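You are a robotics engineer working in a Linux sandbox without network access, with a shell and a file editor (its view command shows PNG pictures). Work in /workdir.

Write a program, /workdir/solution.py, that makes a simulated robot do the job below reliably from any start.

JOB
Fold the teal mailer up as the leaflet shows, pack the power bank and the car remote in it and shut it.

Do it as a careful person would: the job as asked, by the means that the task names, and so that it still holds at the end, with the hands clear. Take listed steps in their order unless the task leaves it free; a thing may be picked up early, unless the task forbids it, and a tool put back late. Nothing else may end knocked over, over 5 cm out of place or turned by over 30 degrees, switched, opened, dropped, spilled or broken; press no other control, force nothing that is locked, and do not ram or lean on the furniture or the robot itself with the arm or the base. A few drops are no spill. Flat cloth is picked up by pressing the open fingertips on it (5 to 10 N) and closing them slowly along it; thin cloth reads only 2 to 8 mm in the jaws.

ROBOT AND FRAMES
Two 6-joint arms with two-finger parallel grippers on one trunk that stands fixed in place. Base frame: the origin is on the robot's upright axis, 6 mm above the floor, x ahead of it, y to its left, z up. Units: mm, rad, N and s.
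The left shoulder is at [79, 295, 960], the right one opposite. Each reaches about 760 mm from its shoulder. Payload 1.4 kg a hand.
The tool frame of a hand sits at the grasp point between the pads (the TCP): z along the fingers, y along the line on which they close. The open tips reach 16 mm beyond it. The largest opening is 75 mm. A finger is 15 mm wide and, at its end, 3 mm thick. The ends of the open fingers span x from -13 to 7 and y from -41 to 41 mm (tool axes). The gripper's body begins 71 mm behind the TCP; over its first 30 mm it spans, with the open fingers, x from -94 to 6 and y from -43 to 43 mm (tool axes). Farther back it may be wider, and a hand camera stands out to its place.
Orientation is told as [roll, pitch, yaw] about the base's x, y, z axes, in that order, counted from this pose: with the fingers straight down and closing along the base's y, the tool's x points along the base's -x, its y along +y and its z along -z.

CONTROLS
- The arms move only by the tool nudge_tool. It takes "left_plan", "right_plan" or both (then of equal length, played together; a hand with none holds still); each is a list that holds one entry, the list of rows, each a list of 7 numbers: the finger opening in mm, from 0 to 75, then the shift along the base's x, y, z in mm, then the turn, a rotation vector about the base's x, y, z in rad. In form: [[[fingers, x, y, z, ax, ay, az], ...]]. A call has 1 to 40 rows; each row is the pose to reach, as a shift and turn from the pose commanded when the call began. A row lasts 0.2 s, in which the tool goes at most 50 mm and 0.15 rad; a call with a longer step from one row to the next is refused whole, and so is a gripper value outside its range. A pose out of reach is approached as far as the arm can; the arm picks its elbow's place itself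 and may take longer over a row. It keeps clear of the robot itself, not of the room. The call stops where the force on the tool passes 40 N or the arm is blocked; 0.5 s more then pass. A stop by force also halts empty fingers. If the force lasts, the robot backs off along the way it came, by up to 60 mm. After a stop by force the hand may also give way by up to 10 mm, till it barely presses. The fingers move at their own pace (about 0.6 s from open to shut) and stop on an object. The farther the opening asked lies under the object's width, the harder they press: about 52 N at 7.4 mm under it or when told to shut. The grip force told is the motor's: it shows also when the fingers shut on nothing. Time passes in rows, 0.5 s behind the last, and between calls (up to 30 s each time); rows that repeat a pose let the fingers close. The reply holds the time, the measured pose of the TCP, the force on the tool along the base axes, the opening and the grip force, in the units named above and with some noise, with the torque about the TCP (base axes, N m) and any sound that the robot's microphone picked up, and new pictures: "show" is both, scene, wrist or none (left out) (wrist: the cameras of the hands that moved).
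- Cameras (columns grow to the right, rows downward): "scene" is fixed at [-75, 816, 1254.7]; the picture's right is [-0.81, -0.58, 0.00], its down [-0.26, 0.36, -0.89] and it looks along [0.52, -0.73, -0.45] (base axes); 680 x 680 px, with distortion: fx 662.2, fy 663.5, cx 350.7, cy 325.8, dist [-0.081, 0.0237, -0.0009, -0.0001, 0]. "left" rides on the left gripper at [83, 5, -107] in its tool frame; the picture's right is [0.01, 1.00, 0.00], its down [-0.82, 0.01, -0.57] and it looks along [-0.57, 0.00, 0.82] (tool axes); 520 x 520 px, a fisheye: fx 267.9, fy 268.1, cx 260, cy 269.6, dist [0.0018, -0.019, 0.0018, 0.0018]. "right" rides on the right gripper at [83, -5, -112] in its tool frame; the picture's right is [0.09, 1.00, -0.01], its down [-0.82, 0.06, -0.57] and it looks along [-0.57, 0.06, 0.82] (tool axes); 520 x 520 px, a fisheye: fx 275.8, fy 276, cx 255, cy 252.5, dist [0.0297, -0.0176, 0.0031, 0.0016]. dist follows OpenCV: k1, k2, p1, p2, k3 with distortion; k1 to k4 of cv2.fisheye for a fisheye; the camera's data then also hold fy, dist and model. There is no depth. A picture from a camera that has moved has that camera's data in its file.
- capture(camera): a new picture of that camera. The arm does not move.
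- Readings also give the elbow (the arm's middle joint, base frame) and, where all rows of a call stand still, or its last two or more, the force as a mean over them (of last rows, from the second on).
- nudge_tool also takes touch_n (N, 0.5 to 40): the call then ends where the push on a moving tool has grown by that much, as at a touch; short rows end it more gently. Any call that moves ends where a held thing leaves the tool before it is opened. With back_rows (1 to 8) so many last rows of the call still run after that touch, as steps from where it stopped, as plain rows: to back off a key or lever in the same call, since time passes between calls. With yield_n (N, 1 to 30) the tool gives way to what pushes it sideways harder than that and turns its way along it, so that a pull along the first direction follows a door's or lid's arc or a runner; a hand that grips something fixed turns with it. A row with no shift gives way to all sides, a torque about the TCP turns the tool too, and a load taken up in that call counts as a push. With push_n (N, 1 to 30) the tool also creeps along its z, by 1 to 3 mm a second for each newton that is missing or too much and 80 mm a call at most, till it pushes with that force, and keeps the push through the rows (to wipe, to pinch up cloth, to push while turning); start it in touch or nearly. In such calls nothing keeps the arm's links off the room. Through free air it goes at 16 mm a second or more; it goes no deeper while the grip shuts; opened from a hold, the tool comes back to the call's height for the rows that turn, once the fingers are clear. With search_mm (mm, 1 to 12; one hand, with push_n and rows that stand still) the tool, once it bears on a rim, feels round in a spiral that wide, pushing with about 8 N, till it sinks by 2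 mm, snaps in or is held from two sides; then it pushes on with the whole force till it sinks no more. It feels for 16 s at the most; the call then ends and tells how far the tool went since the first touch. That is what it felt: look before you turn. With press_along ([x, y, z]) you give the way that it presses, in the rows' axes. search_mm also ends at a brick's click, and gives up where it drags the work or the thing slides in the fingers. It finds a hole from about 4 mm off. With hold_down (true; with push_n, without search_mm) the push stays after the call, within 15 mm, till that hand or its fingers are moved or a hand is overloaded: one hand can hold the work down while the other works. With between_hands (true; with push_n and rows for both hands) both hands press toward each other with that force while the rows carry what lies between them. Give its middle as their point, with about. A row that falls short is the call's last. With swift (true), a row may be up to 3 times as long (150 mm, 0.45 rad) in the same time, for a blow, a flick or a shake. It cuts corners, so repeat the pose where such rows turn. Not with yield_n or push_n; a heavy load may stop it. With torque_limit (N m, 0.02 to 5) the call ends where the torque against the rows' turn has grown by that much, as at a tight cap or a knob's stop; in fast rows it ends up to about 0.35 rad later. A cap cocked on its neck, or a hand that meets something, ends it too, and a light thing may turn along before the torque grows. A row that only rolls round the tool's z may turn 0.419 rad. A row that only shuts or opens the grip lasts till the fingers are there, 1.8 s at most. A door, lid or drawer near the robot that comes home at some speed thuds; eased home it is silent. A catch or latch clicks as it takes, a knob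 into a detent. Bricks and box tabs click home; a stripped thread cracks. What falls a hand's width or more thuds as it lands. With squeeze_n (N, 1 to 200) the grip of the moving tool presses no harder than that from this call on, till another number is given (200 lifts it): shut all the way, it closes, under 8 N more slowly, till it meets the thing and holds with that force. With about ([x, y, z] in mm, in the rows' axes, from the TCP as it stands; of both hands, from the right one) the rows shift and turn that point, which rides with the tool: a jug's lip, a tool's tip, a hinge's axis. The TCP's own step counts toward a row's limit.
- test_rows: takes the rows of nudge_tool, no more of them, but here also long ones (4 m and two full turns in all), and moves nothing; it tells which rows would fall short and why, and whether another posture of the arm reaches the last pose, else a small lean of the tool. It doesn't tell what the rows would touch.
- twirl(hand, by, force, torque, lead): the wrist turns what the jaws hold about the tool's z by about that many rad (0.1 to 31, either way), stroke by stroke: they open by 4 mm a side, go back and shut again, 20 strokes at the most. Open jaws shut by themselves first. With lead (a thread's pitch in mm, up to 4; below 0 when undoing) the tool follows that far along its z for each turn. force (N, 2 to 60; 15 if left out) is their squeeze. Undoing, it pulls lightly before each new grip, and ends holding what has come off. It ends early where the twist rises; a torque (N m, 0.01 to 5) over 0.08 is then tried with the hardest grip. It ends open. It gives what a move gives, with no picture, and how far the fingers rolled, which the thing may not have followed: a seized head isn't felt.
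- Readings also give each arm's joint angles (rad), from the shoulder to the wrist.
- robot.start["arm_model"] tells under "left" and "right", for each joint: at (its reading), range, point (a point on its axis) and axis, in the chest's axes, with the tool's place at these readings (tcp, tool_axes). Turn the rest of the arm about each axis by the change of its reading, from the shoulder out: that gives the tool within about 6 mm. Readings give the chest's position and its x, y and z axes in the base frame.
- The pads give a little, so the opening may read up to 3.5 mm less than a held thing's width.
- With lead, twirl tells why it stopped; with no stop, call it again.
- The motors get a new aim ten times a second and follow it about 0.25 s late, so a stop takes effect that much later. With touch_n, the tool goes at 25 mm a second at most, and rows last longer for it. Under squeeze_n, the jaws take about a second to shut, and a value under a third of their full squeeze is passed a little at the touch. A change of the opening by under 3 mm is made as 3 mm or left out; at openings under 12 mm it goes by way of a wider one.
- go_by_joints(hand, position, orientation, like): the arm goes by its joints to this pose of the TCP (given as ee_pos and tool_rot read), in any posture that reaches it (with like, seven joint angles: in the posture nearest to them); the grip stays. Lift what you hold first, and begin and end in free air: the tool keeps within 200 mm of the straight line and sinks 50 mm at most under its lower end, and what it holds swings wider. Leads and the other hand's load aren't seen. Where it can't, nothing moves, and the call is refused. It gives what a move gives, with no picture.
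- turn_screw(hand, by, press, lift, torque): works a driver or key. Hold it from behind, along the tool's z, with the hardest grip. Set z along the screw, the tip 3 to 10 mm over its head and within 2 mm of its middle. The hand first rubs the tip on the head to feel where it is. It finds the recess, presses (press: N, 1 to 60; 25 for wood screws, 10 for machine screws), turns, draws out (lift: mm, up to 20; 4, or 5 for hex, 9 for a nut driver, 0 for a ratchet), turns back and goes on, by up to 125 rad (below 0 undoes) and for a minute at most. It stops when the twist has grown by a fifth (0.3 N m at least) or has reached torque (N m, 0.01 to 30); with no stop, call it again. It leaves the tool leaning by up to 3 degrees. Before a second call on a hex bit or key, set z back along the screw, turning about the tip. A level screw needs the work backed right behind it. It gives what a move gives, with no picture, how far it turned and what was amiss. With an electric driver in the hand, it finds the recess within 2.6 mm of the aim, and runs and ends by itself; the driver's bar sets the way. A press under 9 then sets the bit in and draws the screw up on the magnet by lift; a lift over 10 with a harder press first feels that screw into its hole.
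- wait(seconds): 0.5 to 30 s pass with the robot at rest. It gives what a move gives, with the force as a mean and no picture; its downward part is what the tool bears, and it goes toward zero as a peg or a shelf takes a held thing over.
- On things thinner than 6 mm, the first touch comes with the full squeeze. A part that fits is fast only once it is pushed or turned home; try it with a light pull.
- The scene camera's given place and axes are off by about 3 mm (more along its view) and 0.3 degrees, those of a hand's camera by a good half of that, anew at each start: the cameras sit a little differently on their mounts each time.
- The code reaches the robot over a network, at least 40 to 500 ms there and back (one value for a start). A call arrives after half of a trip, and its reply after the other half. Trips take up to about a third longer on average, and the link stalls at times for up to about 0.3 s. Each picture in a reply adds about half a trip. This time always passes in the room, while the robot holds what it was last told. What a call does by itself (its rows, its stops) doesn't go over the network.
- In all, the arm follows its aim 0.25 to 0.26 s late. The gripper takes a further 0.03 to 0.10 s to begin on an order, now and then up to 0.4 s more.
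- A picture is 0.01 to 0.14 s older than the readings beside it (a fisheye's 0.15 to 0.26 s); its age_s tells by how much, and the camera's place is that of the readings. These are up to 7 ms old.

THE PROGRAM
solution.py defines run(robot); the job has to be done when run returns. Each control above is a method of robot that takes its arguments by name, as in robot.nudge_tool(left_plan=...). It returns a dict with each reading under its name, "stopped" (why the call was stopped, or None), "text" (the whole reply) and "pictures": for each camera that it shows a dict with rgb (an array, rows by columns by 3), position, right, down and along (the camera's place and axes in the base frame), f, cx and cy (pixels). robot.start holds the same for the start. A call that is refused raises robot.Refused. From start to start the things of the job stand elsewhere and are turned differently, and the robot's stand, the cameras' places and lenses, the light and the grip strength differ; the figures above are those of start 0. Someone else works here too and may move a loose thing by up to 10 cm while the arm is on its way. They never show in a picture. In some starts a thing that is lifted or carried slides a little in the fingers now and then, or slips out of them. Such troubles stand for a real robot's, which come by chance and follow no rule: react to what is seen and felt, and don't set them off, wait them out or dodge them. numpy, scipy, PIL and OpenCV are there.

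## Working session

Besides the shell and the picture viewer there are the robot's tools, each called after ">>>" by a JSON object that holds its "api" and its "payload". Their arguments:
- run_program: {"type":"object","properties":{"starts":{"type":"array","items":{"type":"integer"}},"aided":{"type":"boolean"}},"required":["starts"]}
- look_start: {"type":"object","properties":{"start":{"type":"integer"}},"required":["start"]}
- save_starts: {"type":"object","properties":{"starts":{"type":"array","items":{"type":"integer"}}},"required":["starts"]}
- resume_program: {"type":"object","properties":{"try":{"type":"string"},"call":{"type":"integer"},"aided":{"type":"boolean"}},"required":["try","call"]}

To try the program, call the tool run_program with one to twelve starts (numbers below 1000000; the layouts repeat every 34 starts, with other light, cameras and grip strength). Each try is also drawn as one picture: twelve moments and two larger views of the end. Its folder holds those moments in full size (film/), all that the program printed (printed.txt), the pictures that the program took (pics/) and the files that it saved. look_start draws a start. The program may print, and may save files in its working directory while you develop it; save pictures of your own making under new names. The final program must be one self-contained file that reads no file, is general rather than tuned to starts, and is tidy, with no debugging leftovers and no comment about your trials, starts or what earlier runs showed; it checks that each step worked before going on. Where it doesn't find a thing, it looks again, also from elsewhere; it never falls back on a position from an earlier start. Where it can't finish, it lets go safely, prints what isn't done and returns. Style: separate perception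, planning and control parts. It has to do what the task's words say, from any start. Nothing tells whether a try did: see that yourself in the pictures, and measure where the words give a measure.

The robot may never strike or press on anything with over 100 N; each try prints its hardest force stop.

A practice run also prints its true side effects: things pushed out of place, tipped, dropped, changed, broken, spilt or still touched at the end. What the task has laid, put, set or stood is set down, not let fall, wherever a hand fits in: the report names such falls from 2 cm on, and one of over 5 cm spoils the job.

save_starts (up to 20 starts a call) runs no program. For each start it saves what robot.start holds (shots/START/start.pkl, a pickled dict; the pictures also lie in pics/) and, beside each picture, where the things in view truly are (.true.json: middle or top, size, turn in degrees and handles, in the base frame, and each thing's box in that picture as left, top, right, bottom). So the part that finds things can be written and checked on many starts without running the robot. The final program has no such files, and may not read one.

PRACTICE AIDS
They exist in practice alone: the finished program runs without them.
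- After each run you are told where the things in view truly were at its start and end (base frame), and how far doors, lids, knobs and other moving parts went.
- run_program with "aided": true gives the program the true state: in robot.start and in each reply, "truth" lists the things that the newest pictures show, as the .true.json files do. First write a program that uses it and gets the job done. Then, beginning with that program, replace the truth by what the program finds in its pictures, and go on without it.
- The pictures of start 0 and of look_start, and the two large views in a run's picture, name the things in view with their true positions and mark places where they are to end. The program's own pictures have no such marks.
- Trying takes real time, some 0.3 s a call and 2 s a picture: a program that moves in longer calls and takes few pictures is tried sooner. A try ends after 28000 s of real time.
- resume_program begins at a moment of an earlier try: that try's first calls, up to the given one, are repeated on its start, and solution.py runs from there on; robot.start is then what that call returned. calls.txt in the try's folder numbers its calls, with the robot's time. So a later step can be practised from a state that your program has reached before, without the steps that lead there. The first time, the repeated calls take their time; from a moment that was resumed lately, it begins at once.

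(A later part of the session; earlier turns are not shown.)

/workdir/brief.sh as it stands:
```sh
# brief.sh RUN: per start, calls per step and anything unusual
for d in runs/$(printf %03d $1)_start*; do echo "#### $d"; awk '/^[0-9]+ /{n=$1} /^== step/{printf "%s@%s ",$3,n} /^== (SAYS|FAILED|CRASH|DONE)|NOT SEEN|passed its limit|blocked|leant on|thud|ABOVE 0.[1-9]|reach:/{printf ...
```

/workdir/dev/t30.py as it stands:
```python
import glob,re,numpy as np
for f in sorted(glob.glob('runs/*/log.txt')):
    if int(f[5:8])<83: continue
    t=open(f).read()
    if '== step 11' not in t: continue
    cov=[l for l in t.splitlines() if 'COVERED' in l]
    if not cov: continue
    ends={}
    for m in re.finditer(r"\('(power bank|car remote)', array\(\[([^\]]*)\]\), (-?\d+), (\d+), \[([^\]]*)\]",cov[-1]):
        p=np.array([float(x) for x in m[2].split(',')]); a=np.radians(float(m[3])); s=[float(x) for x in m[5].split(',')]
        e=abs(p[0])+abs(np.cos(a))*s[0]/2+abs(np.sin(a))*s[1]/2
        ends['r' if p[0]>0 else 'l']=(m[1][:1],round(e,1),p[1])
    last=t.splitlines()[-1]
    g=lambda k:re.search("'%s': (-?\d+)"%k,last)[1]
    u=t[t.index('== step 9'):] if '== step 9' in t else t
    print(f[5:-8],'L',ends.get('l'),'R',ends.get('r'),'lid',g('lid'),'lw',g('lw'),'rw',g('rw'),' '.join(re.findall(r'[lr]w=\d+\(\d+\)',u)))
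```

>>> {"api": "run_program", "payload": {"starts": [955545,271032,386022,584277,250374,476957,498553,721585,938290,222987,735592,65595], "aided": true}}

```text
start 955545: the program ran to its end; ended at 850 s after 414 calls; force stops 0; side effects: none; picture: runs/111_start955545/film.png
truly, at the start (base frame, mm): teal mailer middle [463.0, 13.0, 751.0], turned -24.0 degrees; power bank middle [389.0, 336.0, 758.0], turned 144.0 degrees; teal mailer inside top [464.0, 17.0, 753.0], turned -24.0 degrees; car remote middle [431.0, -344.0, 757.0], turned 91.0 degrees; teal mailer left back ear middle [397.0, 131.0, 751.0], turned to 0.0 degrees (shut 90.0, open 0.0); teal mailer left lid wing middle [440.0, 201.0, 751.0], turned to 0.0 degrees (shut 90.0, open 0.0); teal mailer left inner wall middle [297.0, 88.0, 751.0], turned to 0.0 degrees (shut 90.0, open 0.0); teal mailer left wall top middle [326.0, 75.0, 751.0], turned to 0.0 degrees (shut 90.0, open 0.0); teal mailer left outer wall middle [356.0, 62.0, 751.0], turned to -0.0 degrees (shut 90.0, open 0.0); teal mailer back wall middle [496.0, 88.0, 751.0], turned to -0.0 degrees (shut 90.0, open 0.0); teal mailer left front ear middle [331.0, -15.0, 751.0], turned to -0.0 degrees (shut 90.0, open 0.0); teal mailer lid middle [529.0, 161.0, 751.0], turned to -0.0 degrees (shut 90.0, open 0.0); teal mailer front wall middle [429.0, -61.0, 751.0], turned to 0.0 degrees (shut 90.0, open 0.0); teal mailer tuck flap middle [560.0, 230.0, 751.0], turned to -0.0 degrees (shut 90.0, open 0.0); teal mailer right front ear middle [528.0, -104.0, 751.0], turned to -0.0 degrees (shut 90.0, open 0.0); teal mailer right lid wing middle [619.0, 121.0, 751.0], turned to 0.0 degrees (shut 90.0, open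 0.0)
truly, at the end (base frame, mm): teal mailer middle [419.0, 9.0, 751.0], turned -87.0 degrees; teal mailer left wall top middle [414.0, 95.0, 810.0], turned to 79.8 degrees (shut 90.0, open 0.0); teal mailer left outer wall middle [414.0, 98.0, 781.0], turned to 89.6 degrees (shut 90.0, open 0.0); teal mailer left inner wall middle [415.0, 91.0, 782.0], turned to 99.3 degrees (shut 90.0, open 0.0); teal mailer right wall top middle [424.0, -76.0, 810.0], turned to 80.2 degrees (shut 90.0, open 0.0); teal mailer right outer wall middle [424.0, -79.0, 781.0], turned to 89.6 degrees (shut 90.0, open 0.0); teal mailer right inner wall middle [423.0, -72.0, 782.0], turned to 98.9 degrees (shut 90.0, open 0.0); teal mailer lid middle [419.0, 9.0, 807.0], turned to 91.3 degrees (shut 90.0, open 0.0); teal mailer front wall middle [366.0, 7.0, 780.0], turned to 89.1 degrees (shut 90.0, open 0.0)
truly, parts that move: teal mailer left back ear turns from 90 (shut) to 0 (open) degrees: 0 at the start, -43.5 to 167.4 on the way, 89.5 at the end; teal mailer left lid wing turns from 90 (shut) to 0 (open) degrees: 0 at the start, -11.9 to 161.5 on the way, 89 at the end; teal mailer left inner wall turns from 90 (shut) to 0 (open) degrees: 0 at the start, 0 to 112.2 on the way, 99.3 at the end; teal mailer left wall top turns from 90 (shut) to 0 (open) degrees: 0 at the start, 0 to 98.2 on the way, 79.8 at the end; teal mailer left outer wall turns from 90 (shut) to 0 (open) degrees: -0 at the start, -0 to 90.6 on the way, 89.6 at the end; teal mailer back wall turns from 90 (shut) to 0 (open) degrees: -0 at the start, -0 to 152.1 on the way, 91.3 at the end; teal mailer left front ear turns from 90 (shut) to 0 (open) degrees: -0 at the start, -71.2 to 164.5 on the way, 89.5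 at the end; teal mailer lid turns from 90 (shut) to 0 (open) degrees: -0 at the start, -15.1 to 91.3 on the way, 91.3 at the end

start 271032: the program ran to its end; ended at 897 s after 439 calls; force stops 0; side effects: none; picture: runs/111_start271032/film.png
truly, at the start (base frame, mm): teal mailer middle [469.0, 135.0, 741.0], turned -122.0 degrees; power bank middle [492.0, -294.0, 747.0], turned 32.0 degrees; teal mailer inside top [473.0, 133.0, 742.0], turned -122.0 degrees; car remote middle [536.0, 402.0, 748.0], turned 82.0 degrees; teal mailer left front ear middle [458.0, 269.0, 741.0], turned to -0.0 degrees (shut 90.0, open 0.0)
truly, at the end (base frame, mm): teal mailer middle [425.0, 3.0, 741.0], turned -94.0 degrees; teal mailer right wall top middle [419.0, -82.0, 799.0], turned to 80.8 degrees (shut 90.0, open 0.0); teal mailer left wall top middle [431.0, 88.0, 799.0], turned to 80.5 degrees (shut 90.0, open 0.0); teal mailer right outer wall middle [419.0, -85.0, 770.0], turned to 89.6 degrees (shut 90.0, open 0.0); teal mailer right inner wall middle [419.0, -78.0, 771.0], turned to 98.4 degrees (shut 90.0, open 0.0); teal mailer left outer wall middle [431.0, 91.0, 770.0], turned to 89.6 degrees (shut 90.0, open 0.0); teal mailer left inner wall middle [431.0, 84.0, 771.0], turned to 98.7 degrees (shut 90.0, open 0.0); teal mailer front wall middle [372.0, 7.0, 769.0], turned to 89.1 degrees (shut 90.0, open 0.0); teal mailer lid middle [425.0, 3.0, 796.0], turned to 91.3 degrees (shut 90.0, open 0.0)
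truly, parts that move: teal mailer left front ear turns from 90 (shut) to 0 (open) degrees: -0 at the start, -73.5 to 165 on the way, 89.5 at the end; teal mailer front wall turns from 90 (shut) to 0 (open) degrees: 0 at the start, 0 to 159.8 on the way, 89.1 at the end; teal mailer left outer wall turns from 90 (shut) to 0 (open) degrees: -0 at the start, -0 to 90.7 on the way, 89.6 at the end; teal mailer left wall top turns from 90 (shut) to 0 (open) degrees: 0 at the start, 0 to 99 on the way, 80.5 at the end; teal mailer left inner wall turns from 90 (shut) to 0 (open) degrees: 0 at the start, 0 to 111.7 on the way, 98.7 at the end; teal mailer right front ear turns from 90 (shut) to 0 (open) degrees: -0 at the start, -73.5 to 169.5 on the way, 89.5 at the end; teal mailer left back ear turns from 90 (shut) to 0 (open) degrees: 0 at the start, -48.7 to 171.6 on the way, 89.5 at the end; teal mailer right outer wall turns from 90 (shut) to 0 (open) degrees: -0 at the start, -0 to 90.9 on the way, 89.6 at the end

start 386022: the program ran to its end; ended at 803 s after 419 calls; force stops 0; side effects: none; picture: runs/111_start386022/film.png
truly, at the start (base frame, mm): teal mailer middle [365.0, 151.0, 735.0], turned -105.0 degrees; power bank middle [423.0, -146.0, 742.0], turned -139.0 degrees; teal mailer inside top [369.0, 150.0, 737.0], turned -105.0 degrees; car remote middle [358.0, 444.0, 742.0], turned -146.0 degrees; teal mailer right inner wall middle [317.0, -25.0, 735.0], turned to 0.0 degrees (shut 90.0, open 0.0); teal mailer right wall top middle [326.0, 6.0, 735.0], turned to 0.0 degrees (shut 90.0, open 0.0); teal mailer right outer wall middle [334.0, 37.0, 735.0], turned to -0.0 degrees (shut 90.0, open 0.0); teal mailer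 right front ear middle [259.0, 68.0, 735.0], turned to -0.0 degrees (shut 90.0, open 0.0); teal mailer right back ear middle [414.0, 26.0, 735.0], turned to 0.0 degrees (shut 90.0, open 0.0); teal mailer front wall middle [286.0, 172.0, 735.0], turned to 0.0 degrees (shut 90.0, open 0.0); teal mailer right lid wing middle [495.0, 14.0, 735.0], turned to 0.0 degrees (shut 90.0, open 0.0); teal mailer back wall middle [444.0, 129.0, 735.0], turned to -0.0 degrees (shut 90.0, open 0.0); teal mailer left front ear middle [316.0, 276.0, 735.0], turned to -0.0 degrees (shut 90.0, open 0.0); teal mailer lid middle [521.0, 108.0, 735.0], turned to -0.0 degrees (shut 90.0, open 0.0); teal mailer left inner wall middle [412.0, 326.0, 735.0], turned to 0.0 degrees (shut 90.0, open 0.0); teal mailer left wall top middle [404.0, 295.0, 735.0], turned to 0.0 degrees (shut 90.0, open 0.0)
truly, at the end (base frame, mm): teal mailer middle [409.0, 9.0, 735.0], turned -99.0 degrees; teal mailer right wall top middle [396.0, -75.0, 794.0], turned to 80.5 degrees (shut 90.0, open 0.0); teal mailer left wall top middle [423.0, 93.0, 794.0], turned to 79.1 degrees (shut 90.0, open 0.0); teal mailer right outer wall middle [396.0, -79.0, 765.0], turned to 89.6 degrees (shut 90.0, open 0.0); teal mailer left outer wall middle [423.0, 96.0, 765.0], turned to 89.6 degrees (shut 90.0, open 0.0); teal mailer right inner wall middle [397.0, -72.0, 766.0], turned to 98.7 degrees (shut 90.0, open 0.0); teal mailer left inner wall middle [422.0, 89.0, 766.0], turned to 100.0 degrees (shut 90.0, open 0.0); teal mailer front wall middle [357.0, 17.0, 764.0], turned to 89.1 degrees (shut 90.0, open 0.0); teal mailer lid middle [410.0, 9.0, 791.0], turned to 91.3 degrees (shut 90.0, open 0.0)
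truly, parts that move: teal mailer right inner wall turns from 90 (shut) to 0 (open) degrees: 0 at the start, 0 to 110.8 on the way, 98.7 at the end; teal mailer right wall top turns from 90 (shut) to 0 (open) degrees: 0 at the start, 0 to 98.4 on the way, 80.5 at the end; teal mailer right outer wall turns from 90 (shut) to 0 (open) degrees: -0 at the start, -0 to 90.7 on the way, 89.6 at the end; teal mailer right front ear turns from 90 (shut) to 0 (open) degrees: -0 at the start, -69.8 to 161.8 on the way, 89.5 at the end; teal mailer right back ear turns from 90 (shut) to 0 (open) degrees: 0 at the start, -45.4 to 162.9 on the way, 89.5 at the end; teal mailer front wall turns from 90 (shut) to 0 (open) degrees: 0 at the start, 0 to 159.4 on the way, 89.1 at the end; teal mailer right lid wing turns from 90 (shut) to 0 (open) degrees: 0 at the start, -13.9 to 172 on the way, 93.1 at the end; teal mailer back wall turns from 90 (shut) to 0 (open) degrees: -0 at the start, -0 to 152.6 on the way, 91.3 at the end

start 584277: the program ran to its end; ended at 875 s after 438 calls; force stops 0; side effects: none; picture: runs/111_start584277/film.png
truly, at the start (base frame, mm): teal mailer middle [461.0, -30.0, 748.0], turned -82.0 degrees; power bank middle [620.0, 270.0, 755.0], turned -110.0 degrees; teal mailer inside top [465.0, -29.0, 749.0], turned -82.0 degrees; car remote middle [635.0, -188.0, 755.0], turned 14.0 degrees; teal mailer right front ear middle [396.0, -147.0, 748.0], turned to -0.0 degrees (shut 90.0, open 0.0); teal mailer front wall middle [381.0, -41.0, 748.0], turned to 0.0 degrees (shut 90.0, open 0.0); teal mailer right outer wall middle [477.0, -146.0, 748.0], turned to -0.0 degrees (shut 90.0, open 0.0); teal mailer right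 wall top middle [481.0, -178.0, 748.0], turned to 0.0 degrees (shut 90.0, open 0.0); teal mailer right inner wall middle [486.0, -210.0, 748.0], turned to 0.0 degrees (shut 90.0, open 0.0); teal mailer left front ear middle [367.0, 66.0, 748.0], turned to -0.0 degrees (shut 90.0, open 0.0); teal mailer right back ear middle [555.0, -126.0, 748.0], turned to 0.0 degrees (shut 90.0, open 0.0); teal mailer back wall middle [542.0, -19.0, 748.0], turned to -0.0 degrees (shut 90.0, open 0.0); teal mailer left outer wall middle [445.0, 87.0, 748.0], turned to -0.0 degrees (shut 90.0, open 0.0); teal mailer left wall top middle [441.0, 119.0, 748.0], turned to 0.0 degrees (shut 90.0, open 0.0); teal mailer left back ear middle [526.0, 88.0, 748.0], turned to 0.0 degrees (shut 90.0, open 0.0); teal mailer left inner wall middle [437.0, 150.0, 748.0], turned to 0.0 degrees (shut 90.0, open 0.0)
truly, at the end (base frame, mm): teal mailer middle [436.0, 15.0, 748.0], turned -88.0 degrees; teal mailer left wall top middle [433.0, 101.0, 807.0], turned to 80.2 degrees (shut 90.0, open 0.0); teal mailer left outer wall middle [433.0, 104.0, 777.0], turned to 89.6 degrees (shut 90.0, open 0.0); teal mailer left inner wall middle [433.0, 97.0, 779.0], turned to 99.0 degrees (shut 90.0, open 0.0); teal mailer right wall top middle [439.0, -70.0, 807.0], turned to 80.2 degrees (shut 90.0, open 0.0); teal mailer right outer wall middle [439.0, -73.0, 777.0], turned to 89.6 degrees (shut 90.0, open 0.0); teal mailer right inner wall middle [439.0, -66.0, 779.0], turned to 99.0 degrees (shut 90.0, open 0.0); teal mailer front wall middle [383.0, 14.0, 777.0], turned to 89.1 degrees (shut 90.0, open 0.0); teal mailer lid middle [436.0, 15.0, 804.0], turned to 91.3 degrees (shut 90.0, open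 0.0)
truly, parts that move: teal mailer right front ear turns from 90 (shut) to 0 (open) degrees: -0 at the start, -69.8 to 162.9 on the way, 89.5 at the end; teal mailer front wall turns from 90 (shut) to 0 (open) degrees: 0 at the start, 0 to 159.4 on the way, 89.1 at the end; teal mailer right outer wall turns from 90 (shut) to 0 (open) degrees: -0 at the start, -0 to 90.6 on the way, 89.6 at the end; teal mailer right wall top turns from 90 (shut) to 0 (open) degrees: 0 at the start, 0 to 99 on the way, 80.2 at the end; teal mailer right inner wall turns from 90 (shut) to 0 (open) degrees: 0 at the start, 0 to 108.3 on the way, 99 at the end; teal mailer left front ear turns from 90 (shut) to 0 (open) degrees: -0 at the start, -69.8 to 161.6 on the way, 89.5 at the end; teal mailer right back ear turns from 90 (shut) to 0 (open) degrees: 0 at the start, -42.7 to 167.1 on the way, 89.5 at the end; teal mailer back wall turns from 90 (shut) to 0 (open) degrees: -0 at the start, -0 to 151.9 on the way, 91.3 at the end

start 250374: the program ran to its end; ended at 831 s after 421 calls; force stops 0; side effects: none; picture: runs/111_start250374/film.png
truly, at the start (base frame, mm): teal mailer middle [319.0, -45.0, 746.0], turned -87.0 degrees; power bank middle [333.0, -458.0, 753.0], turned 61.0 degrees; teal mailer inside top [323.0, -44.0, 748.0], turned -87.0 degrees; car remote middle [396.0, 190.0, 753.0], turned -18.0 degrees; teal mailer right inner wall middle [329.0, -226.0, 746.0], turned to 0.0 degrees (shut 90.0, open 0.0); teal mailer left front ear middle [233.0, 59.0, 746.0], turned to -0.0 degrees (shut 90.0, open 0.0); teal mailer left outer wall middle [312.0, 73.0, 746.0], turned to -0.0 degrees (shut 90.0, open 0.0); teal mailer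 right wall top middle [327.0, -194.0, 746.0], turned to 0.0 degrees (shut 90.0, open 0.0); teal mailer front wall middle [238.0, -49.0, 746.0], turned to 0.0 degrees (shut 90.0, open 0.0); teal mailer left wall top middle [311.0, 105.0, 746.0], turned to 0.0 degrees (shut 90.0, open 0.0); teal mailer right outer wall middle [325.0, -162.0, 746.0], turned to -0.0 degrees (shut 90.0, open 0.0); teal mailer right back ear middle [405.0, -148.0, 746.0], turned to 0.0 degrees (shut 90.0, open 0.0); teal mailer left inner wall middle [309.0, 137.0, 746.0], turned to 0.0 degrees (shut 90.0, open 0.0); teal mailer left back ear middle [393.0, 67.0, 746.0], turned to 0.0 degrees (shut 90.0, open 0.0); teal mailer back wall middle [400.0, -40.0, 746.0], turned to -0.0 degrees (shut 90.0, open 0.0); teal mailer right front ear middle [245.0, -157.0, 746.0], turned to -0.0 degrees (shut 90.0, open 0.0)
truly, at the end (base frame, mm): teal mailer middle [416.0, 42.0, 746.0], turned -100.0 degrees; teal mailer left wall top middle [431.0, 126.0, 805.0], turned to 81.2 degrees (shut 90.0, open 0.0); teal mailer left outer wall middle [432.0, 129.0, 775.0], turned to 89.6 degrees (shut 90.0, open 0.0); teal mailer left inner wall middle [431.0, 122.0, 777.0], turned to 98.0 degrees (shut 90.0, open 0.0); teal mailer front wall middle [364.0, 51.0, 775.0], turned to 89.1 degrees (shut 90.0, open 0.0); teal mailer right wall top middle [401.0, -42.0, 805.0], turned to 82.1 degrees (shut 90.0, open 0.0); teal mailer lid middle [417.0, 42.0, 802.0], turned to 91.2 degrees (shut 90.0, open 0.0); teal mailer right outer wall middle [401.0, -45.0, 775.0], turned to 89.6 degrees (shut 90.0, open 0.0); teal mailer right inner wall middle [402.0, -38.0, 777.0], turned to 97.2 degrees (shut 90.0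, open 0.0); teal mailer back wall middle [467.0, 33.0, 775.0], turned to 91.3 degrees (shut 90.0, open 0.0); leaflet middle [703.0, -216.0, 877.0], turned -118.0 degrees
truly, parts that move: teal mailer right inner wall turns from 90 (shut) to 0 (open) degrees: 0 at the start, 0 to 111.6 on the way, 97.2 at the end; teal mailer left front ear turns from 90 (shut) to 0 (open) degrees: -0 at the start, -74.7 to 165.5 on the way, 89.5 at the end; teal mailer left outer wall turns from 90 (shut) to 0 (open) degrees: -0 at the start, -0 to 90.6 on the way, 89.6 at the end; teal mailer right wall top turns from 90 (shut) to 0 (open) degrees: 0 at the start, 0 to 98.9 on the way, 82.1 at the end; teal mailer front wall turns from 90 (shut) to 0 (open) degrees: 0 at the start, 0 to 160.1 on the way, 89.1 at the end; teal mailer left wall top turns from 90 (shut) to 0 (open) degrees: 0 at the start, 0 to 98.7 on the way, 81.2 at the end; teal mailer right outer wall turns from 90 (shut) to 0 (open) degrees: -0 at the start, -0 to 90.5 on the way, 89.6 at the end; teal mailer right back ear turns from 90 (shut) to 0 (open) degrees: 0 at the start, -45.8 to 172 on the way, 89.5 at the end

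start 476957: the program ran to its end; ended at 764 s after 401 calls; force stops 0; side effects: none; picture: runs/111_start476957/film.png
truly, at the start (base frame, mm): teal mailer middle [406.0, 21.0, 742.0], turned -59.0 degrees; power bank middle [459.0, -326.0, 748.0], turned -155.0 degrees; teal mailer inside top [409.0, 23.0, 743.0], turned -59.0 degrees; car remote middle [280.0, 311.0, 748.0], turned 70.0 degrees; teal mailer left front ear middle [281.0, 71.0, 742.0], turned to -0.0 degrees (shut 90.0, open 0.0); teal mailer left wall top middle [328.0, 149.0, 742.0], turned to 0.0 degrees (shut 90.0, open 0.0); teal mailer left outer wall middle [345.0, 121.0, 742.0], turned to -0.0 degrees (shut 90.0, open 0.0); teal mailer left inner wall middle [311.0, 176.0, 742.0], turned to 0.0 degrees (shut 90.0, open 0.0); teal mailer front wall middle [336.0, -21.0, 742.0], turned to 0.0 degrees (shut 90.0, open 0.0); teal mailer right front ear middle [393.0, -113.0, 742.0], turned to -0.0 degrees (shut 90.0, open 0.0); teal mailer left back ear middle [418.0, 155.0, 742.0], turned to 0.0 degrees (shut 90.0, open 0.0); teal mailer back wall middle [476.0, 63.0, 742.0], turned to -0.0 degrees (shut 90.0, open 0.0); teal mailer right outer wall middle [467.0, -80.0, 742.0], turned to -0.0 degrees (shut 90.0, open 0.0); teal mailer right wall top middle [484.0, -107.0, 742.0], turned to 0.0 degrees (shut 90.0, open 0.0); teal mailer left lid wing middle [493.0, 189.0, 742.0], turned to 0.0 degrees (shut 90.0, open 0.0); teal mailer right inner wall middle [500.0, -134.0, 742.0], turned to 0.0 degrees (shut 90.0, open 0.0)
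truly, at the end (base frame, mm): teal mailer middle [423.0, 23.0, 742.0], turned -93.0 degrees; teal mailer left wall top middle [429.0, 108.0, 800.0], turned to 80.8 degrees (shut 90.0, open 0.0); teal mailer left outer wall middle [429.0, 112.0, 771.0], turned to 89.6 degrees (shut 90.0, open 0.0); teal mailer left inner wall middle [428.0, 105.0, 772.0], turned to 98.4 degrees (shut 90.0, open 0.0); teal mailer right wall top middle [418.0, -62.0, 800.0], turned to 80.4 degrees (shut 90.0, open 0.0); teal mailer right outer wall middle [418.0, -65.0, 771.0], turned to 89.6 degrees (shut 90.0, open 0.0); teal mailer right inner wall middle [419.0, -58.0, 772.0], turned to 98.8 degrees (shut 90.0, open 0.0); teal mailer front wall middle [371.0, 27.0, 770.0], turned to 89.1 degrees (shut 90.0, open 0.0); teal mailer lid middle [424.0, 23.0, 797.0], turned to 91.3 degrees (shut 90.0, open 0.0)
truly, parts that move: teal mailer left front ear turns from 90 (shut) to 0 (open) degrees: -0 at the start, -73.4 to 161.5 on the way, 89.5 at the end; teal mailer left wall top turns from 90 (shut) to 0 (open) degrees: 0 at the start, 0 to 98.6 on the way, 80.8 at the end; teal mailer left outer wall turns from 90 (shut) to 0 (open) degrees: -0 at the start, -0 to 90.6 on the way, 89.6 at the end; teal mailer left inner wall turns from 90 (shut) to 0 (open) degrees: 0 at the start, 0 to 109 on the way, 98.4 at the end; teal mailer front wall turns from 90 (shut) to 0 (open) degrees: 0 at the start, 0 to 159.8 on the way, 89.1 at the end; teal mailer right front ear turns from 90 (shut) to 0 (open) degrees: -0 at the start, -73.4 to 164.6 on the way, 89.5 at the end; teal mailer left back ear turns from 90 (shut) to 0 (open) degrees: 0 at the start, -43.1 to 161.9 on the way,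 89.5 at the end; teal mailer back wall turns from 90 (shut) to 0 (open) degrees: -0 at the start, -0 to 152 on the way, 91.3 at the end

start 498553: the program ran to its end; ended at 851 s after 396 calls; force stops 0; side effects: none; picture: runs/111_start498553/film.png
truly, at the start (base frame, mm): teal mailer middle [402.0, 40.0, 742.0], turned 158.0 degrees; power bank middle [374.0, -301.0, 748.0], turned -148.0 degrees; teal mailer inside top [400.0, 37.0, 743.0], turned 158.0 degrees; car remote middle [404.0, 513.0, 749.0], turned 1.0 degrees; teal mailer lid middle [342.0, -110.0, 742.0], turned to -0.0 degrees (shut 90.0, open 0.0); teal mailer back wall middle [372.0, -36.0, 742.0], turned to -0.0 degrees (shut 90.0, open 0.0); teal mailer right lid wing middle [251.0, -74.0, 742.0], turned to 0.0 degrees (shut 90.0, open 0.0); teal mailer right back ear middle [272.0, 6.0, 742.0], turned to 0.0 degrees (shut 90.0, open 0.0); teal mailer tuck flap middle [314.0, -180.0, 742.0], turned to -0.0 degrees (shut 90.0, open 0.0); teal mailer left lid wing middle [433.0, -146.0, 742.0], turned to 0.0 degrees (shut 90.0, open 0.0); teal mailer left back ear middle [473.0, -74.0, 742.0], turned to 0.0 degrees (shut 90.0, open 0.0); teal mailer right front ear middle [331.0, 155.0, 742.0], turned to -0.0 degrees (shut 90.0, open 0.0); teal mailer right outer wall middle [293.0, 84.0, 742.0], turned to -0.0 degrees (shut 90.0, open 0.0); teal mailer right wall top middle [263.0, 96.0, 742.0], turned to 0.0 degrees (shut 90.0, open 0.0); teal mailer right inner wall middle [233.0, 108.0, 742.0], turned to 0.0 degrees (shut 90.0, open 0.0); teal mailer left outer wall middle [511.0, -3.0, 742.0], turned to -0.0 degrees (shut 90.0, open 0.0)
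truly, at the end (base frame, mm): teal mailer middle [404.0, 5.0, 742.0], turned -93.0 degrees; teal mailer left wall top middle [409.0, 91.0, 801.0], turned to 80.6 degrees (shut 90.0, open 0.0); teal mailer right wall top middle [400.0, -80.0, 801.0], turned to 80.0 degrees (shut 90.0, open 0.0); teal mailer left outer wall middle [409.0, 94.0, 771.0], turned to 89.6 degrees (shut 90.0, open 0.0); teal mailer left inner wall middle [409.0, 87.0, 773.0], turned to 98.6 degrees (shut 90.0, open 0.0); teal mailer right outer wall middle [400.0, -83.0, 771.0], turned to 89.6 degrees (shut 90.0, open 0.0); teal mailer right inner wall middle [400.0, -76.0, 773.0], turned to 99.2 degrees (shut 90.0, open 0.0); teal mailer right lid wing middle [401.0, -70.0, 777.0], turned to 93.5 degrees (shut 90.0, open 0.0); teal mailer front wall middle [352.0, 8.0, 771.0], turned to 89.1 degrees (shut 90.0, open 0.0); teal mailer lid middle [405.0, 5.0, 798.0], turned to 91.3 degrees (shut 90.0, open 0.0)
truly, parts that move: teal mailer lid turns from 90 (shut) to 0 (open) degrees: -0 at the start, -17.6 to 91.3 on the way, 91.3 at the end; teal mailer back wall turns from 90 (shut) to 0 (open) degrees: -0 at the start, -0.1 to 153.7 on the way, 91.3 at the end; teal mailer right lid wing turns from 90 (shut) to 0 (open) degrees: 0 at the start, -17.3 to 172 on the way, 93.5 at the end; teal mailer right back ear turns from 90 (shut) to 0 (open) degrees: 0 at the start, -49 to 159.3 on the way, 89.5 at the end; teal mailer tuck flap turns from 90 (shut) to 0 (open) degrees: -0 at the start, -0 to 133.6 on the way, 88.3 at the end; teal mailer left lid wing turns from 90 (shut) to 0 (open) degrees: 0 at the start, -17.3 to 164.6 on the way, 92.2 at the end; teal mailer left back ear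 turns from 90 (shut) to 0 (open) degrees: 0 at the start, -49 to 172 on the way, 89.7 at the end; teal mailer right front ear turns from 90 (shut) to 0 (open) degrees: -0 at the start, -75.9 to 165.1 on the way, 89.5 at the end

start 721585: the program ran to its end; ended at 826 s after 409 calls; force stops 0; side effects: none; picture: runs/111_start721585/film.png
truly, at the start (base frame, mm): teal mailer middle [375.0, -70.0, 751.0], turned -84.0 degrees; power bank middle [441.0, -447.0, 757.0], turned -145.0 degrees; teal mailer inside top [379.0, -69.0, 752.0], turned -84.0 degrees; car remote middle [339.0, 217.0, 757.0], turned -136.0 degrees; teal mailer left front ear middle [284.0, 29.0, 751.0], turned to -0.0 degrees (shut 90.0, open 0.0); teal mailer right front ear middle [307.0, -186.0, 751.0], turned to -0.0 degrees (shut 90.0, open 0.0); teal mailer right wall top middle [392.0, -219.0, 751.0], turned to 0.0 degrees (shut 90.0, open 0.0); teal mailer right inner wall middle [395.0, -250.0, 751.0], turned to 0.0 degrees (shut 90.0, open 0.0); teal mailer left outer wall middle [362.0, 47.0, 751.0], turned to -0.0 degrees (shut 90.0, open 0.0); teal mailer right outer wall middle [388.0, -187.0, 751.0], turned to -0.0 degrees (shut 90.0, open 0.0); teal mailer left wall top middle [358.0, 79.0, 751.0], turned to 0.0 degrees (shut 90.0, open 0.0); teal mailer left inner wall middle [355.0, 111.0, 751.0], turned to 0.0 degrees (shut 90.0, open 0.0); teal mailer front wall middle [294.0, -79.0, 751.0], turned to 0.0 degrees (shut 90.0, open 0.0); teal mailer right back ear middle [467.0, -168.0, 751.0], turned to 0.0 degrees (shut 90.0, open 0.0); teal mailer left back ear middle [443.0, 46.0, 751.0], turned to 0.0 degrees (shut 90.0, open 0.0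); teal mailer back wall middle [456.0, -61.0, 751.0], turned to -0.0 degrees (shut 90.0, open 0.0)
truly, at the end (base frame, mm): teal mailer middle [419.0, 19.0, 751.0], turned -91.0 degrees; teal mailer left wall top middle [421.0, 105.0, 809.0], turned to 80.5 degrees (shut 90.0, open 0.0); teal mailer left outer wall middle [421.0, 108.0, 780.0], turned to 89.6 degrees (shut 90.0, open 0.0); teal mailer left inner wall middle [421.0, 101.0, 781.0], turned to 98.7 degrees (shut 90.0, open 0.0); teal mailer right wall top middle [418.0, -66.0, 809.0], turned to 80.2 degrees (shut 90.0, open 0.0); teal mailer right outer wall middle [417.0, -69.0, 780.0], turned to 89.6 degrees (shut 90.0, open 0.0); teal mailer right inner wall middle [418.0, -62.0, 781.0], turned to 99.0 degrees (shut 90.0, open 0.0); teal mailer front wall middle [366.0, 20.0, 779.0], turned to 89.1 degrees (shut 90.0, open 0.0); teal mailer lid middle [419.0, 19.0, 806.0], turned to 91.3 degrees (shut 90.0, open 0.0)
truly, parts that move: teal mailer left front ear turns from 90 (shut) to 0 (open) degrees: -0 at the start, -70.6 to 162.9 on the way, 89.5 at the end; teal mailer right front ear turns from 90 (shut) to 0 (open) degrees: -0 at the start, -70.6 to 166.8 on the way, 89.5 at the end; teal mailer right wall top turns from 90 (shut) to 0 (open) degrees: 0 at the start, 0 to 98.7 on the way, 80.2 at the end; teal mailer right inner wall turns from 90 (shut) to 0 (open) degrees: 0 at the start, 0 to 111.5 on the way, 99 at the end; teal mailer left outer wall turns from 90 (shut) to 0 (open) degrees: -0 at the start, -0 to 90.6 on the way, 89.6 at the end; teal mailer right outer wall turns from 90 (shut) to 0 (open) degrees: -0 at the start, -0 to 90.7 on the way, 89.6 at the end; teal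 mailer left wall top turns from 90 (shut) to 0 (open) degrees: 0 at the start, 0 to 98.8 on the way, 80.5 at the end; teal mailer left inner wall turns from 90 (shut) to 0 (open) degrees: 0 at the start, 0 to 110.8 on the way, 98.7 at the end

start 938290: the program ran to its end; ended at 932 s after 433 calls; force stops 0; side effects: none; picture: runs/111_start938290/film.png
truly, at the start (base frame, mm): teal mailer middle [490.0, 155.0, 751.0], turned 39.0 degrees; power bank middle [665.0, -206.0, 758.0], turned 52.0 degrees; teal mailer inside top [487.0, 158.0, 753.0], turned 39.0 degrees; car remote middle [368.0, 492.0, 757.0], turned 138.0 degrees; teal mailer tuck flap middle [341.0, 340.0, 751.0], turned to -0.0 degrees (shut 90.0, open 0.0); teal mailer lid middle [388.0, 280.0, 751.0], turned to -0.0 degrees (shut 90.0, open 0.0); teal mailer right lid wing middle [465.0, 342.0, 751.0], turned to 0.0 degrees (shut 90.0, open 0.0); teal mailer left lid wing middle [312.0, 219.0, 751.0], turned to 0.0 degrees (shut 90.0, open 0.0)
truly, at the end (base frame, mm): teal mailer middle [415.0, 7.0, 751.0], turned -95.0 degrees; teal mailer left wall top middle [422.0, 92.0, 810.0], turned to 80.6 degrees (shut 90.0, open 0.0); teal mailer left outer wall middle [422.0, 95.0, 781.0], turned to 89.6 degrees (shut 90.0, open 0.0); teal mailer left inner wall middle [422.0, 88.0, 782.0], turned to 98.6 degrees (shut 90.0, open 0.0); teal mailer right wall top middle [408.0, -78.0, 810.0], turned to 79.7 degrees (shut 90.0, open 0.0); teal mailer right outer wall middle [407.0, -82.0, 781.0], turned to 89.6 degrees (shut 90.0, open 0.0); teal mailer right inner wall middle [408.0, -74.0, 782.0], turned to 99.5 degrees (shut 90.0, open 0.0); teal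 mailer front wall middle [362.0, 11.0, 780.0], turned to 89.1 degrees (shut 90.0, open 0.0); teal mailer lid middle [415.0, 7.0, 807.0], turned to 91.3 degrees (shut 90.0, open 0.0)
truly, parts that move: teal mailer tuck flap turns from 90 (shut) to 0 (open) degrees: -0 at the start, -0 to 133.5 on the way, 88.3 at the end; teal mailer lid turns from 90 (shut) to 0 (open) degrees: -0 at the start, -14.9 to 91.3 on the way, 91.3 at the end; teal mailer right lid wing turns from 90 (shut) to 0 (open) degrees: 0 at the start, -11.6 to 172 on the way, 91.9 at the end; teal mailer left lid wing turns from 90 (shut) to 0 (open) degrees: 0 at the start, -11.6 to 160.8 on the way, 90.3 at the end; teal mailer back wall turns from 90 (shut) to 0 (open) degrees: -0 at the start, -0 to 151.9 on the way, 91.3 at the end; teal mailer left back ear turns from 90 (shut) to 0 (open) degrees: 0 at the start, -43.1 to 160.3 on the way, 89.5 at the end; teal mailer right back ear turns from 90 (shut) to 0 (open) degrees: 0 at the start, -43.1 to 172 on the way, 89.5 at the end; teal mailer left outer wall turns from 90 (shut) to 0 (open) degrees: -0 at the start, -0 to 90.6 on the way, 89.6 at the end

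start 222987: the program ran to its end; ended at 882 s after 409 calls; force stops 0; side effects: none; picture: runs/111_start222987/film.png
truly, at the start (base frame, mm): teal mailer middle [307.0, 205.0, 735.0], turned 155.0 degrees; power bank middle [358.0, 375.0, 742.0], turned -124.0 degrees; teal mailer inside top [305.0, 202.0, 737.0], turned 155.0 degrees; car remote middle [547.0, -147.0, 742.0], turned -63.0 degrees; teal mailer front wall middle [341.0, 279.0, 735.0], turned to 0.0 degrees (shut 90.0, open 0.0); teal mailer right front ear middle [243.0, 323.0, 735.0], turned to -0.0 degrees (shut 90.0, open 0.0); teal mailer left front ear middle [438.0, 232.0, 735.0], turned to -0.0 degrees (shut 90.0, open 0.0); teal mailer right outer wall middle [200.0, 255.0, 735.0], turned to -0.0 degrees (shut 90.0, open 0.0); teal mailer right wall top middle [171.0, 268.0, 735.0], turned to 0.0 degrees (shut 90.0, open 0.0); teal mailer right inner wall middle [142.0, 282.0, 735.0], turned to 0.0 degrees (shut 90.0, open 0.0); teal mailer left outer wall middle [413.0, 156.0, 735.0], turned to -0.0 degrees (shut 90.0, open 0.0); teal mailer back wall middle [272.0, 131.0, 735.0], turned to -0.0 degrees (shut 90.0, open 0.0); teal mailer right back ear middle [175.0, 178.0, 735.0], turned to 0.0 degrees (shut 90.0, open 0.0); teal mailer left wall top middle [443.0, 142.0, 735.0], turned to 0.0 degrees (shut 90.0, open 0.0); teal mailer left inner wall middle [472.0, 129.0, 735.0], turned to 0.0 degrees (shut 90.0, open 0.0); teal mailer left back ear middle [371.0, 87.0, 735.0], turned to 0.0 degrees (shut 90.0, open 0.0)
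truly, at the end (base frame, mm): teal mailer middle [430.0, -10.0, 735.0], turned -90.0 degrees; teal mailer right wall top middle [431.0, -96.0, 794.0], turned to 83.4 degrees (shut 90.0, open 0.0); teal mailer right outer wall middle [431.0, -99.0, 765.0], turned to 89.6 degrees (shut 90.0, open 0.0); teal mailer right inner wall middle [431.0, -92.0, 766.0], turned to 95.9 degrees (shut 90.0, open 0.0); teal mailer left wall top middle [430.0, 75.0, 794.0], turned to 80.5 degrees (shut 90.0, open 0.0); teal mailer left outer wall middle [430.0, 78.0, 765.0], turned to 89.6 degrees (shut 90.0, open 0.0); teal mailer left inner wall middle [430.0, 71.0, 766.0], turned to 98.6 degrees (shut 90.0, open 0.0); teal mailer front wall middle [377.0, -11.0, 764.0], turned to 89.1 degrees (shut 90.0, open 0.0); teal mailer lid middle [431.0, -10.0, 791.0], turned to 91.3 degrees (shut 90.0, open 0.0)
truly, parts that move: teal mailer front wall turns from 90 (shut) to 0 (open) degrees: 0 at the start, 0 to 158.3 on the way, 89.1 at the end; teal mailer right front ear turns from 90 (shut) to 0 (open) degrees: -0 at the start, -67.7 to 160.1 on the way, 89.5 at the end; teal mailer left front ear turns from 90 (shut) to 0 (open) degrees: -0 at the start, -67.7 to 166 on the way, 89.5 at the end; teal mailer right outer wall turns from 90 (shut) to 0 (open) degrees: -0 at the start, -0 to 90.5 on the way, 89.6 at the end; teal mailer right wall top turns from 90 (shut) to 0 (open) degrees: 0 at the start, 0 to 99.2 on the way, 83.4 at the end; teal mailer right inner wall turns from 90 (shut) to 0 (open) degrees: 0 at the start, 0 to 111.3 on the way, 95.9 at the end; teal mailer left outer wall turns from 90 (shut) to 0 (open) degrees: -0 at the start, -0 to 90.7 on the way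, 89.6 at the end; teal mailer back wall turns from 90 (shut) to 0 (open) degrees: -0 at the start, -0 to 151.6 on the way, 91.3 at the end

start 735592: the program ran to its end; ended at 771 s after 403 calls; force stops 0; side effects: none; picture: runs/111_start735592/film.png
truly, at the start (base frame, mm): teal mailer middle [487.0, 46.0, 742.0], turned 160.0 degrees; power bank middle [560.0, 312.0, 749.0], turned -114.0 degrees; teal mailer inside top [485.0, 43.0, 744.0], turned 160.0 degrees; car remote middle [600.0, -445.0, 749.0], turned 50.0 degrees; teal mailer tuck flap middle [406.0, -177.0, 742.0], turned to -0.0 degrees (shut 90.0, open 0.0); teal mailer right front ear middle [412.0, 158.0, 742.0], turned to -0.0 degrees (shut 90.0, open 0.0); teal mailer right inner wall middle [316.0, 108.0, 742.0], turned to -0.0 degrees (shut 90.0, open 0.0); teal mailer right wall top middle [346.0, 97.0, 742.0], turned to -0.0 degrees (shut 90.0, open 0.0)
truly, at the end (base frame, mm): teal mailer middle [435.0, -10.0, 742.0], turned -92.0 degrees; teal mailer right wall top middle [433.0, -96.0, 801.0], turned to 80.5 degrees (shut 90.0, open 0.0); teal mailer left wall top middle [437.0, 75.0, 801.0], turned to 80.2 degrees (shut 90.0, open 0.0); teal mailer right outer wall middle [432.0, -99.0, 772.0], turned to 89.6 degrees (shut 90.0, open 0.0); teal mailer right inner wall middle [433.0, -92.0, 773.0], turned to 98.7 degrees (shut 90.0, open 0.0); teal mailer left outer wall middle [437.0, 78.0, 772.0], turned to 89.6 degrees (shut 90.0, open 0.0); teal mailer left inner wall middle [437.0, 71.0, 773.0], turned to 99.0 degrees (shut 90.0, open 0.0); teal mailer front wall middle [382.0, -9.0, 771.0], turned to 89.1 degrees (shut 90.0, open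 0.0); teal mailer lid middle [435.0, -10.0, 798.0], turned to 91.3 degrees (shut 90.0, open 0.0)
truly, parts that move: teal mailer tuck flap turns from 90 (shut) to 0 (open) degrees: -0 at the start, -0 to 136.7 on the way, 88.3 at the end; teal mailer right front ear turns from 90 (shut) to 0 (open) degrees: -0 at the start, -69.7 to 163.1 on the way, 89.5 at the end; teal mailer right inner wall turns from 90 (shut) to 0 (open) degrees: -0 at the start, -0 to 110.5 on the way, 98.7 at the end; teal mailer right wall top turns from 90 (shut) to 0 (open) degrees: -0 at the start, -0 to 98.2 on the way, 80.5 at the end; teal mailer right outer wall turns from 90 (shut) to 0 (open) degrees: -0 at the start, -0 to 90.6 on the way, 89.6 at the end; teal mailer lid turns from 90 (shut) to 0 (open) degrees: -0 at the start, -14.2 to 91.3 on the way, 91.3 at the end; teal mailer right lid wing turns from 90 (shut) to 0 (open) degrees: 0 at the start, -11.5 to 172 on the way, 92 at the end; teal mailer left lid wing turns from 90 (shut) to 0 (open) degrees: 0 at the start, -11.5 to 153.5 on the way, 89.8 at the end

start 65595: the program ran to its end; ended at 840 s after 434 calls; force stops 0; side effects: none; picture: runs/111_start65595/film.png
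truly, at the start (base frame, mm): teal mailer middle [463.0, 13.0, 751.0], turned -24.0 degrees; power bank middle [389.0, 336.0, 758.0], turned 144.0 degrees; teal mailer inside top [464.0, 17.0, 753.0], turned -24.0 degrees; car remote middle [431.0, -344.0, 757.0], turned 91.0 degrees; teal mailer left inner wall middle [297.0, 88.0, 751.0], turned to 0.0 degrees (shut 90.0, open 0.0); teal mailer left wall top middle [326.0, 75.0, 751.0], turned to 0.0 degrees (shut 90.0, open 0.0); teal mailer left outer wall middle [356.0, 62.0, 751.0], turned to -0.0 degrees (shut 90.0, open 0.0); teal mailer left front ear middle [331.0, -15.0, 751.0], turned to -0.0 degrees (shut 90.0, open 0.0); teal mailer left back ear middle [397.0, 131.0, 751.0], turned to 0.0 degrees (shut 90.0, open 0.0); teal mailer front wall middle [429.0, -61.0, 751.0], turned to 0.0 degrees (shut 90.0, open 0.0); teal mailer left lid wing middle [440.0, 201.0, 751.0], turned to 0.0 degrees (shut 90.0, open 0.0); teal mailer right front ear middle [528.0, -104.0, 751.0], turned to -0.0 degrees (shut 90.0, open 0.0); teal mailer back wall middle [496.0, 88.0, 751.0], turned to -0.0 degrees (shut 90.0, open 0.0); teal mailer lid middle [529.0, 161.0, 751.0], turned to -0.0 degrees (shut 90.0, open 0.0); teal mailer right outer wall middle [570.0, -35.0, 751.0], turned to -0.0 degrees (shut 90.0, open 0.0); teal mailer right wall top middle [599.0, -48.0, 751.0], turned to 0.0 degrees (shut 90.0, open 0.0)
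truly, at the end (base frame, mm): teal mailer middle [449.0, 14.0, 751.0], turned -91.0 degrees; teal mailer left wall top middle [451.0, 99.0, 810.0], turned to 80.9 degrees (shut 90.0, open 0.0); teal mailer left outer wall middle [451.0, 102.0, 781.0], turned to 89.6 degrees (shut 90.0, open 0.0); teal mailer left inner wall middle [451.0, 95.0, 782.0], turned to 98.3 degrees (shut 90.0, open 0.0); teal mailer right wall top middle [447.0, -72.0, 810.0], turned to 80.2 degrees (shut 90.0, open 0.0); teal mailer right outer wall middle [447.0, -75.0, 781.0], turned to 89.6 degrees (shut 90.0, open 0.0); teal mailer right inner wall middle [447.0, -68.0, 782.0], turned to 99.0 degrees (shut 90.0, open 0.0); teal mailer front wall middle [396.0, 15.0, 780.0], turned to 89.1 degrees (shut 90.0, open 0.0); teal mailer lid middle [449.0, 14.0, 807.0], turned to 91.3 degrees (shut 90.0, open 0.0)
truly, parts that move: teal mailer left inner wall turns from 90 (shut) to 0 (open) degrees: 0 at the start, 0 to 107.4 on the way, 98.3 at the end; teal mailer left wall top turns from 90 (shut) to 0 (open) degrees: 0 at the start, 0 to 98.4 on the way, 80.9 at the end; teal mailer left outer wall turns from 90 (shut) to 0 (open) degrees: -0 at the start, -0 to 90.6 on the way, 89.6 at the end; teal mailer left front ear turns from 90 (shut) to 0 (open) degrees: -0 at the start, -74 to 165.9 on the way, 89.5 at the end; teal mailer left back ear turns from 90 (shut) to 0 (open) degrees: 0 at the start, -46.9 to 163.3 on the way, 89.5 at the end; teal mailer front wall turns from 90 (shut) to 0 (open) degrees: 0 at the start, 0 to 160 on the way, 89.1 at the end; teal mailer left lid wing turns from 90 (shut) to 0 (open) degrees: 0 at the start, -14.2 to 164 on the way, 89.6 at the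 end; teal mailer right front ear turns from 90 (shut) to 0 (open) degrees: -0 at the start, -74 to 159.9 on the way, 89.5 at the end
```

```bash
cd /workdir; python3 dev/t30.py 2>&1 | sed 's/np.float64//g' | grep '^111' | sed -E 's/rw=171\(172\)//; s/rw=[67][0-9]\([0-9]+\)//'; bash brief.sh 111; for d in runs/111_*; do grep COVERED $d/log.txt | tail -1 | sed -E 's/array//g; s/  +/ /g' | cut -c1-160; grep 'shut+13' $d/log.txt; done
```

```text
111_start222987 L ('p', (68.9), (14.0)) R ('c', (66.1), (2.0)) lid 91 lw 94 rw 90  lw=93(94)  rw=106(104) rw=92(90)
111_start250374 L ('c', (67.6), (2.0)) R ('p', (66.0), (14.0)) lid 91 lw 90 rw 93  lw=96(96)  rw=105(104) rw=93(93) lw=89(90)
111_start271032 L ('c', (69.0), (2.0)) R ('p', (66.5), (15.0)) lid 91 lw 91 rw 89  lw=90(91)  rw=109(104) rw=93(94) rw=84(87)
111_start386022 L ('c', (69.7), (-3.0)) R ('p', (58.5), (12.0)) lid 91 lw 92 rw 93  lw=92(92)  rw=105(104) rw=92(93)
111_start476957 L ('c', (63.7), (-1.0)) R ('p', (65.9), (13.0)) lid 91 lw 89 rw 90  lw=95(96)  rw=101(104) rw=89(90) lw=89(89)
111_start498553 L ('c', (63.0), (3.0)) R ('p', (62.4), (12.0)) lid 91 lw 92 rw 94  lw=96(97)  rw=109(104) rw=91(94) lw=91(92)
111_start584277 L ('p', (65.0), (13.0)) R ('c', (70.6), (-1.0)) lid 91 lw 89 rw 90  lw=94(94)  rw=103(104) rw=90(90) lw=88(88) lw=93(88)
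111_start65595 L ('p', (70.0), (15.0)) R ('c', (68.7), (5.0)) lid 91 lw 90 rw 89  lw=95(96)  rw=105(104) rw=90(89) lw=89(90)
111_start721585 L ('c', (65.0), (0.0)) R ('p', (62.5), (12.0)) lid 91 lw 89 rw 90  lw=92(93)  rw=105(104) rw=90(90) lw=89(89)
111_start735592 L ('p', (64.5), (14.0)) R ('c', (65.0), (-1.0)) lid 91 lw 90 rw 92  lw=90(90)  rw=107(104) rw=93(92)
111_start938290 L ('c', (69.0), (1.0)) R ('p', (63.5), (13.0)) lid 91 lw 90 rw 92  lw=93(94)  rw=105(104) rw=93(92) lw=90(90)
111_start955545 L ('p', (67.0), (15.0)) R ('c', (70.7), (3.0)) lid 91 lw 89 rw 90  lw=94(95)  rw=104(104) rw=90(90) lw=88(88)
#### runs/111_start222987
0@ 1@38 2@73 3@92 4@141 5@152 6@172 7@226 8@286 
  [292]    ITEM car remote NOT SEEN ([446.0, -288.0, 742.0], -8.0, [74.0, 37.0, 17.0], 0)
9@335 10@382 11@388 
  [409] == DONE
#### runs/111_start250374
0@ 1@60 2@82 3@101 4@141 5@152 6@172 7@237 8@298 9@341 10@388 11@400 
  [421] == DONE
#### runs/111_start271032
0@ 1@84 2@119 3@132 4@181 5@192 6@212 7@266 8@316 9@359 10@406 11@418 
  [439] == DONE
#### runs/111_start386022
0@ 1@72 2@107 3@120 4@160 5@171 6@191 7@244 8@302 9@345 10@392 11@398 
  [419] == DONE
#### runs/111_start476957
0@ 1@82 2@91 3@104 4@144 5@155 6@175 7@229 8@278 9@321 10@368 11@380 
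  [401] == DONE
#### runs/111_start498553
0@ 1@70 2@92 3@99 4@138 5@149 6@169 7@223 8@273 9@316 10@363 11@375 
  [396] == DONE
#### runs/111_start584277
0@ 1@84 2@119 3@132 4@181 5@192 6@212 7@266 8@315 9@358 10@405 11@417 
  [438] == DONE
#### runs/111_start65595
0@ 1@84 2@93 3@106 4@155 5@166 6@186 7@240 8@288 
  [311]    ITEM car remote NOT SEEN ([459.0, -143.0, 757.0], 10.0, [76.0, 38.0, 15.0], 0)
9@354 10@401 11@413 
  [434] == DONE
#### runs/111_start721585
0@ 1@76 2@98 3@111 4@151 5@162 6@182 7@237 8@286 9@329 10@376 11@388 
  [409] == DONE
#### runs/111_start735592
0@ 1@84 2@93 3@106 4@145 5@156 6@176 7@231 8@280 
  [286]    ITEM car remote NOT SEEN ([525.0, -393.0, 749.0], 49.0, [75.0, 38.0, 17.0], 0)
9@329 10@376 11@382 
  [403] == DONE
#### runs/111_start938290
0@ 1@76 2@111 3@136 4@176 5@187 6@207 7@261 8@310 9@353 10@400 11@412 
  [433] == DONE
#### runs/111_start955545
0@ 1@84 2@93 3@106 4@146 5@157 6@177 7@242 8@291 9@334 10@381 11@393 
  [414] == DONE
 COVERED 8268 ('power bank', ([-20., 14., 10.]), -2, 0, [96.0, 56.0, 16.0]) ('car remote', ([47., 2., 10.]), 89, 0, [74.0, 37.0, 17.0])
398 shut+13 l e[-5 -5 -6] F[ 0 -1 12] o70/1 |430 -10 y-90|tuck=88 lid=91
 COVERED 8488 ('power bank', ([17., 14., 10.]), 1, 0, [97.0, 57.0, 16.0]) ('car remote', ([-49., 2., 10.]), -89, 0, [72.0, 36.0, 16.0])
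410 shut+13 l e[-3 -2 -5] F[ 1  0 12] o70/1 |416 42 y-100|lid=91 tuck=88
 COVERED 8536 ('power bank', ([17., 15., 9.]), 0, 0, [99.0, 58.0, 16.0]) ('car remote', ([-52., 2., 10.]), -90, 0, [68.0, 34.0, 17.0])
428 shut+13 l e[-3 -4 -6] F[ 1  0 11] o70/0 |425 3 y-94|rw=89 lid=91 tuck=88
 COVERED 8536 ('power bank', ([ 8., 12., 20.]), 2, 11, [99.0, 58.0, 17.0]) ('car remote', ([-50., -3., 10.]), -89, 0, [77.0, 38.0, 17.0])
408 shut+13 l e[-5 -3 -6] F[ 0  0 11] o70/1 |409 9 y-99|lid=91 tuck=88
 COVERED 7880 ('power bank', ([21., 13., 9.]), 1, 0, [89.0, 52.0, 16.0]) ('car remote', ([-44., -1., 9.]), -89, 0, [75.0, 38.0, 16.0])
390 shut+13 l e[-5 -3 -6] F[ 0  1 15] o70/0 |423 23 y-93|tuck=88 lid=91
 COVERED 7336 ('power bank', ([19., 12., 9.]), -1, 0, [86.0, 50.0, 15.0]) ('car remote', ([-44., 3., 10.]), -90, 0, [76.0, 38.0, 17.0])
385 shut+13 l e[-4 -2 -5] F[ 0  0 16] o70/0 |404 5 y-93|lid=91 tuck=88
 COVERED 8556 ('power bank', ([-16., 13., 10.]), -1, 0, [97.0, 57.0, 16.0]) ('car remote', ([52., -1., 10.]), 89, 0, [73.0, 36.0, 17.0])
427 shut+13 l e[-5 -3 -6] F[ 0  2 13] o70/0 |436 15 y-88|lid=91 tuck=88
 COVERED 8512 ('power bank', ([-21., 15., 10.]), 0, 0, [98.0, 57.0, 16.0]) ('car remote', ([49., 5., 9.]), 89, 0, [76.0, 38.0, 15.0])
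423 shut+13 l e[-3 -3 -5] F[ 0  0 14] o70/0 |449 14 y-91|lid=91 tuck=88
 COVERED 7408 ('power bank', ([16., 12., 9.]), 0, 0, [93.0, 54.0, 16.0]) ('car remote', ([-48., 0., 9.]), -90, 0, [68.0, 34.0, 15.0])
398 shut+13 l e[-4 -4 -6] F[ 0  0 13] o70/0 |419 19 y-91|lid=91 tuck=88
 COVERED 7412 ('power bank', ([-20., 14., 10.]), 0, 0, [89.0, 52.0, 16.0]) ('car remote', ([46., -1., 10.]), -90, 0, [75.0, 38.0, 17.0])
392 shut+13 l e[-4 -3 -6] F[ 1  0 11] o70/1 |435 -10 y-92|tuck=88 lid=91
 COVERED 8116 ('power bank', ([16., 13., 10.]), 1, 0, [94.0, 55.0, 17.0]) ('car remote', ([-50., 1., 9.]), -90, 0, [75.0, 38.0, 15.0])
422 shut+13 l e[-4 -4 -6] F[ 1  2 14] o70/0 |415 7 y-95|tuck=88 lid=91
 COVERED 8540 ('power bank', ([-17., 15., 10.]), -2, 0, [98.0, 57.0, 16.0]) ('car remote', ([51., 3., 9.]), 89, 0, [76.0, 38.0, 15.0])
403 shut+13 l e[-4 -3 -5] F[ 1  1 13] o70/0 |419 9 y-87|lid=91 tuck=88
```

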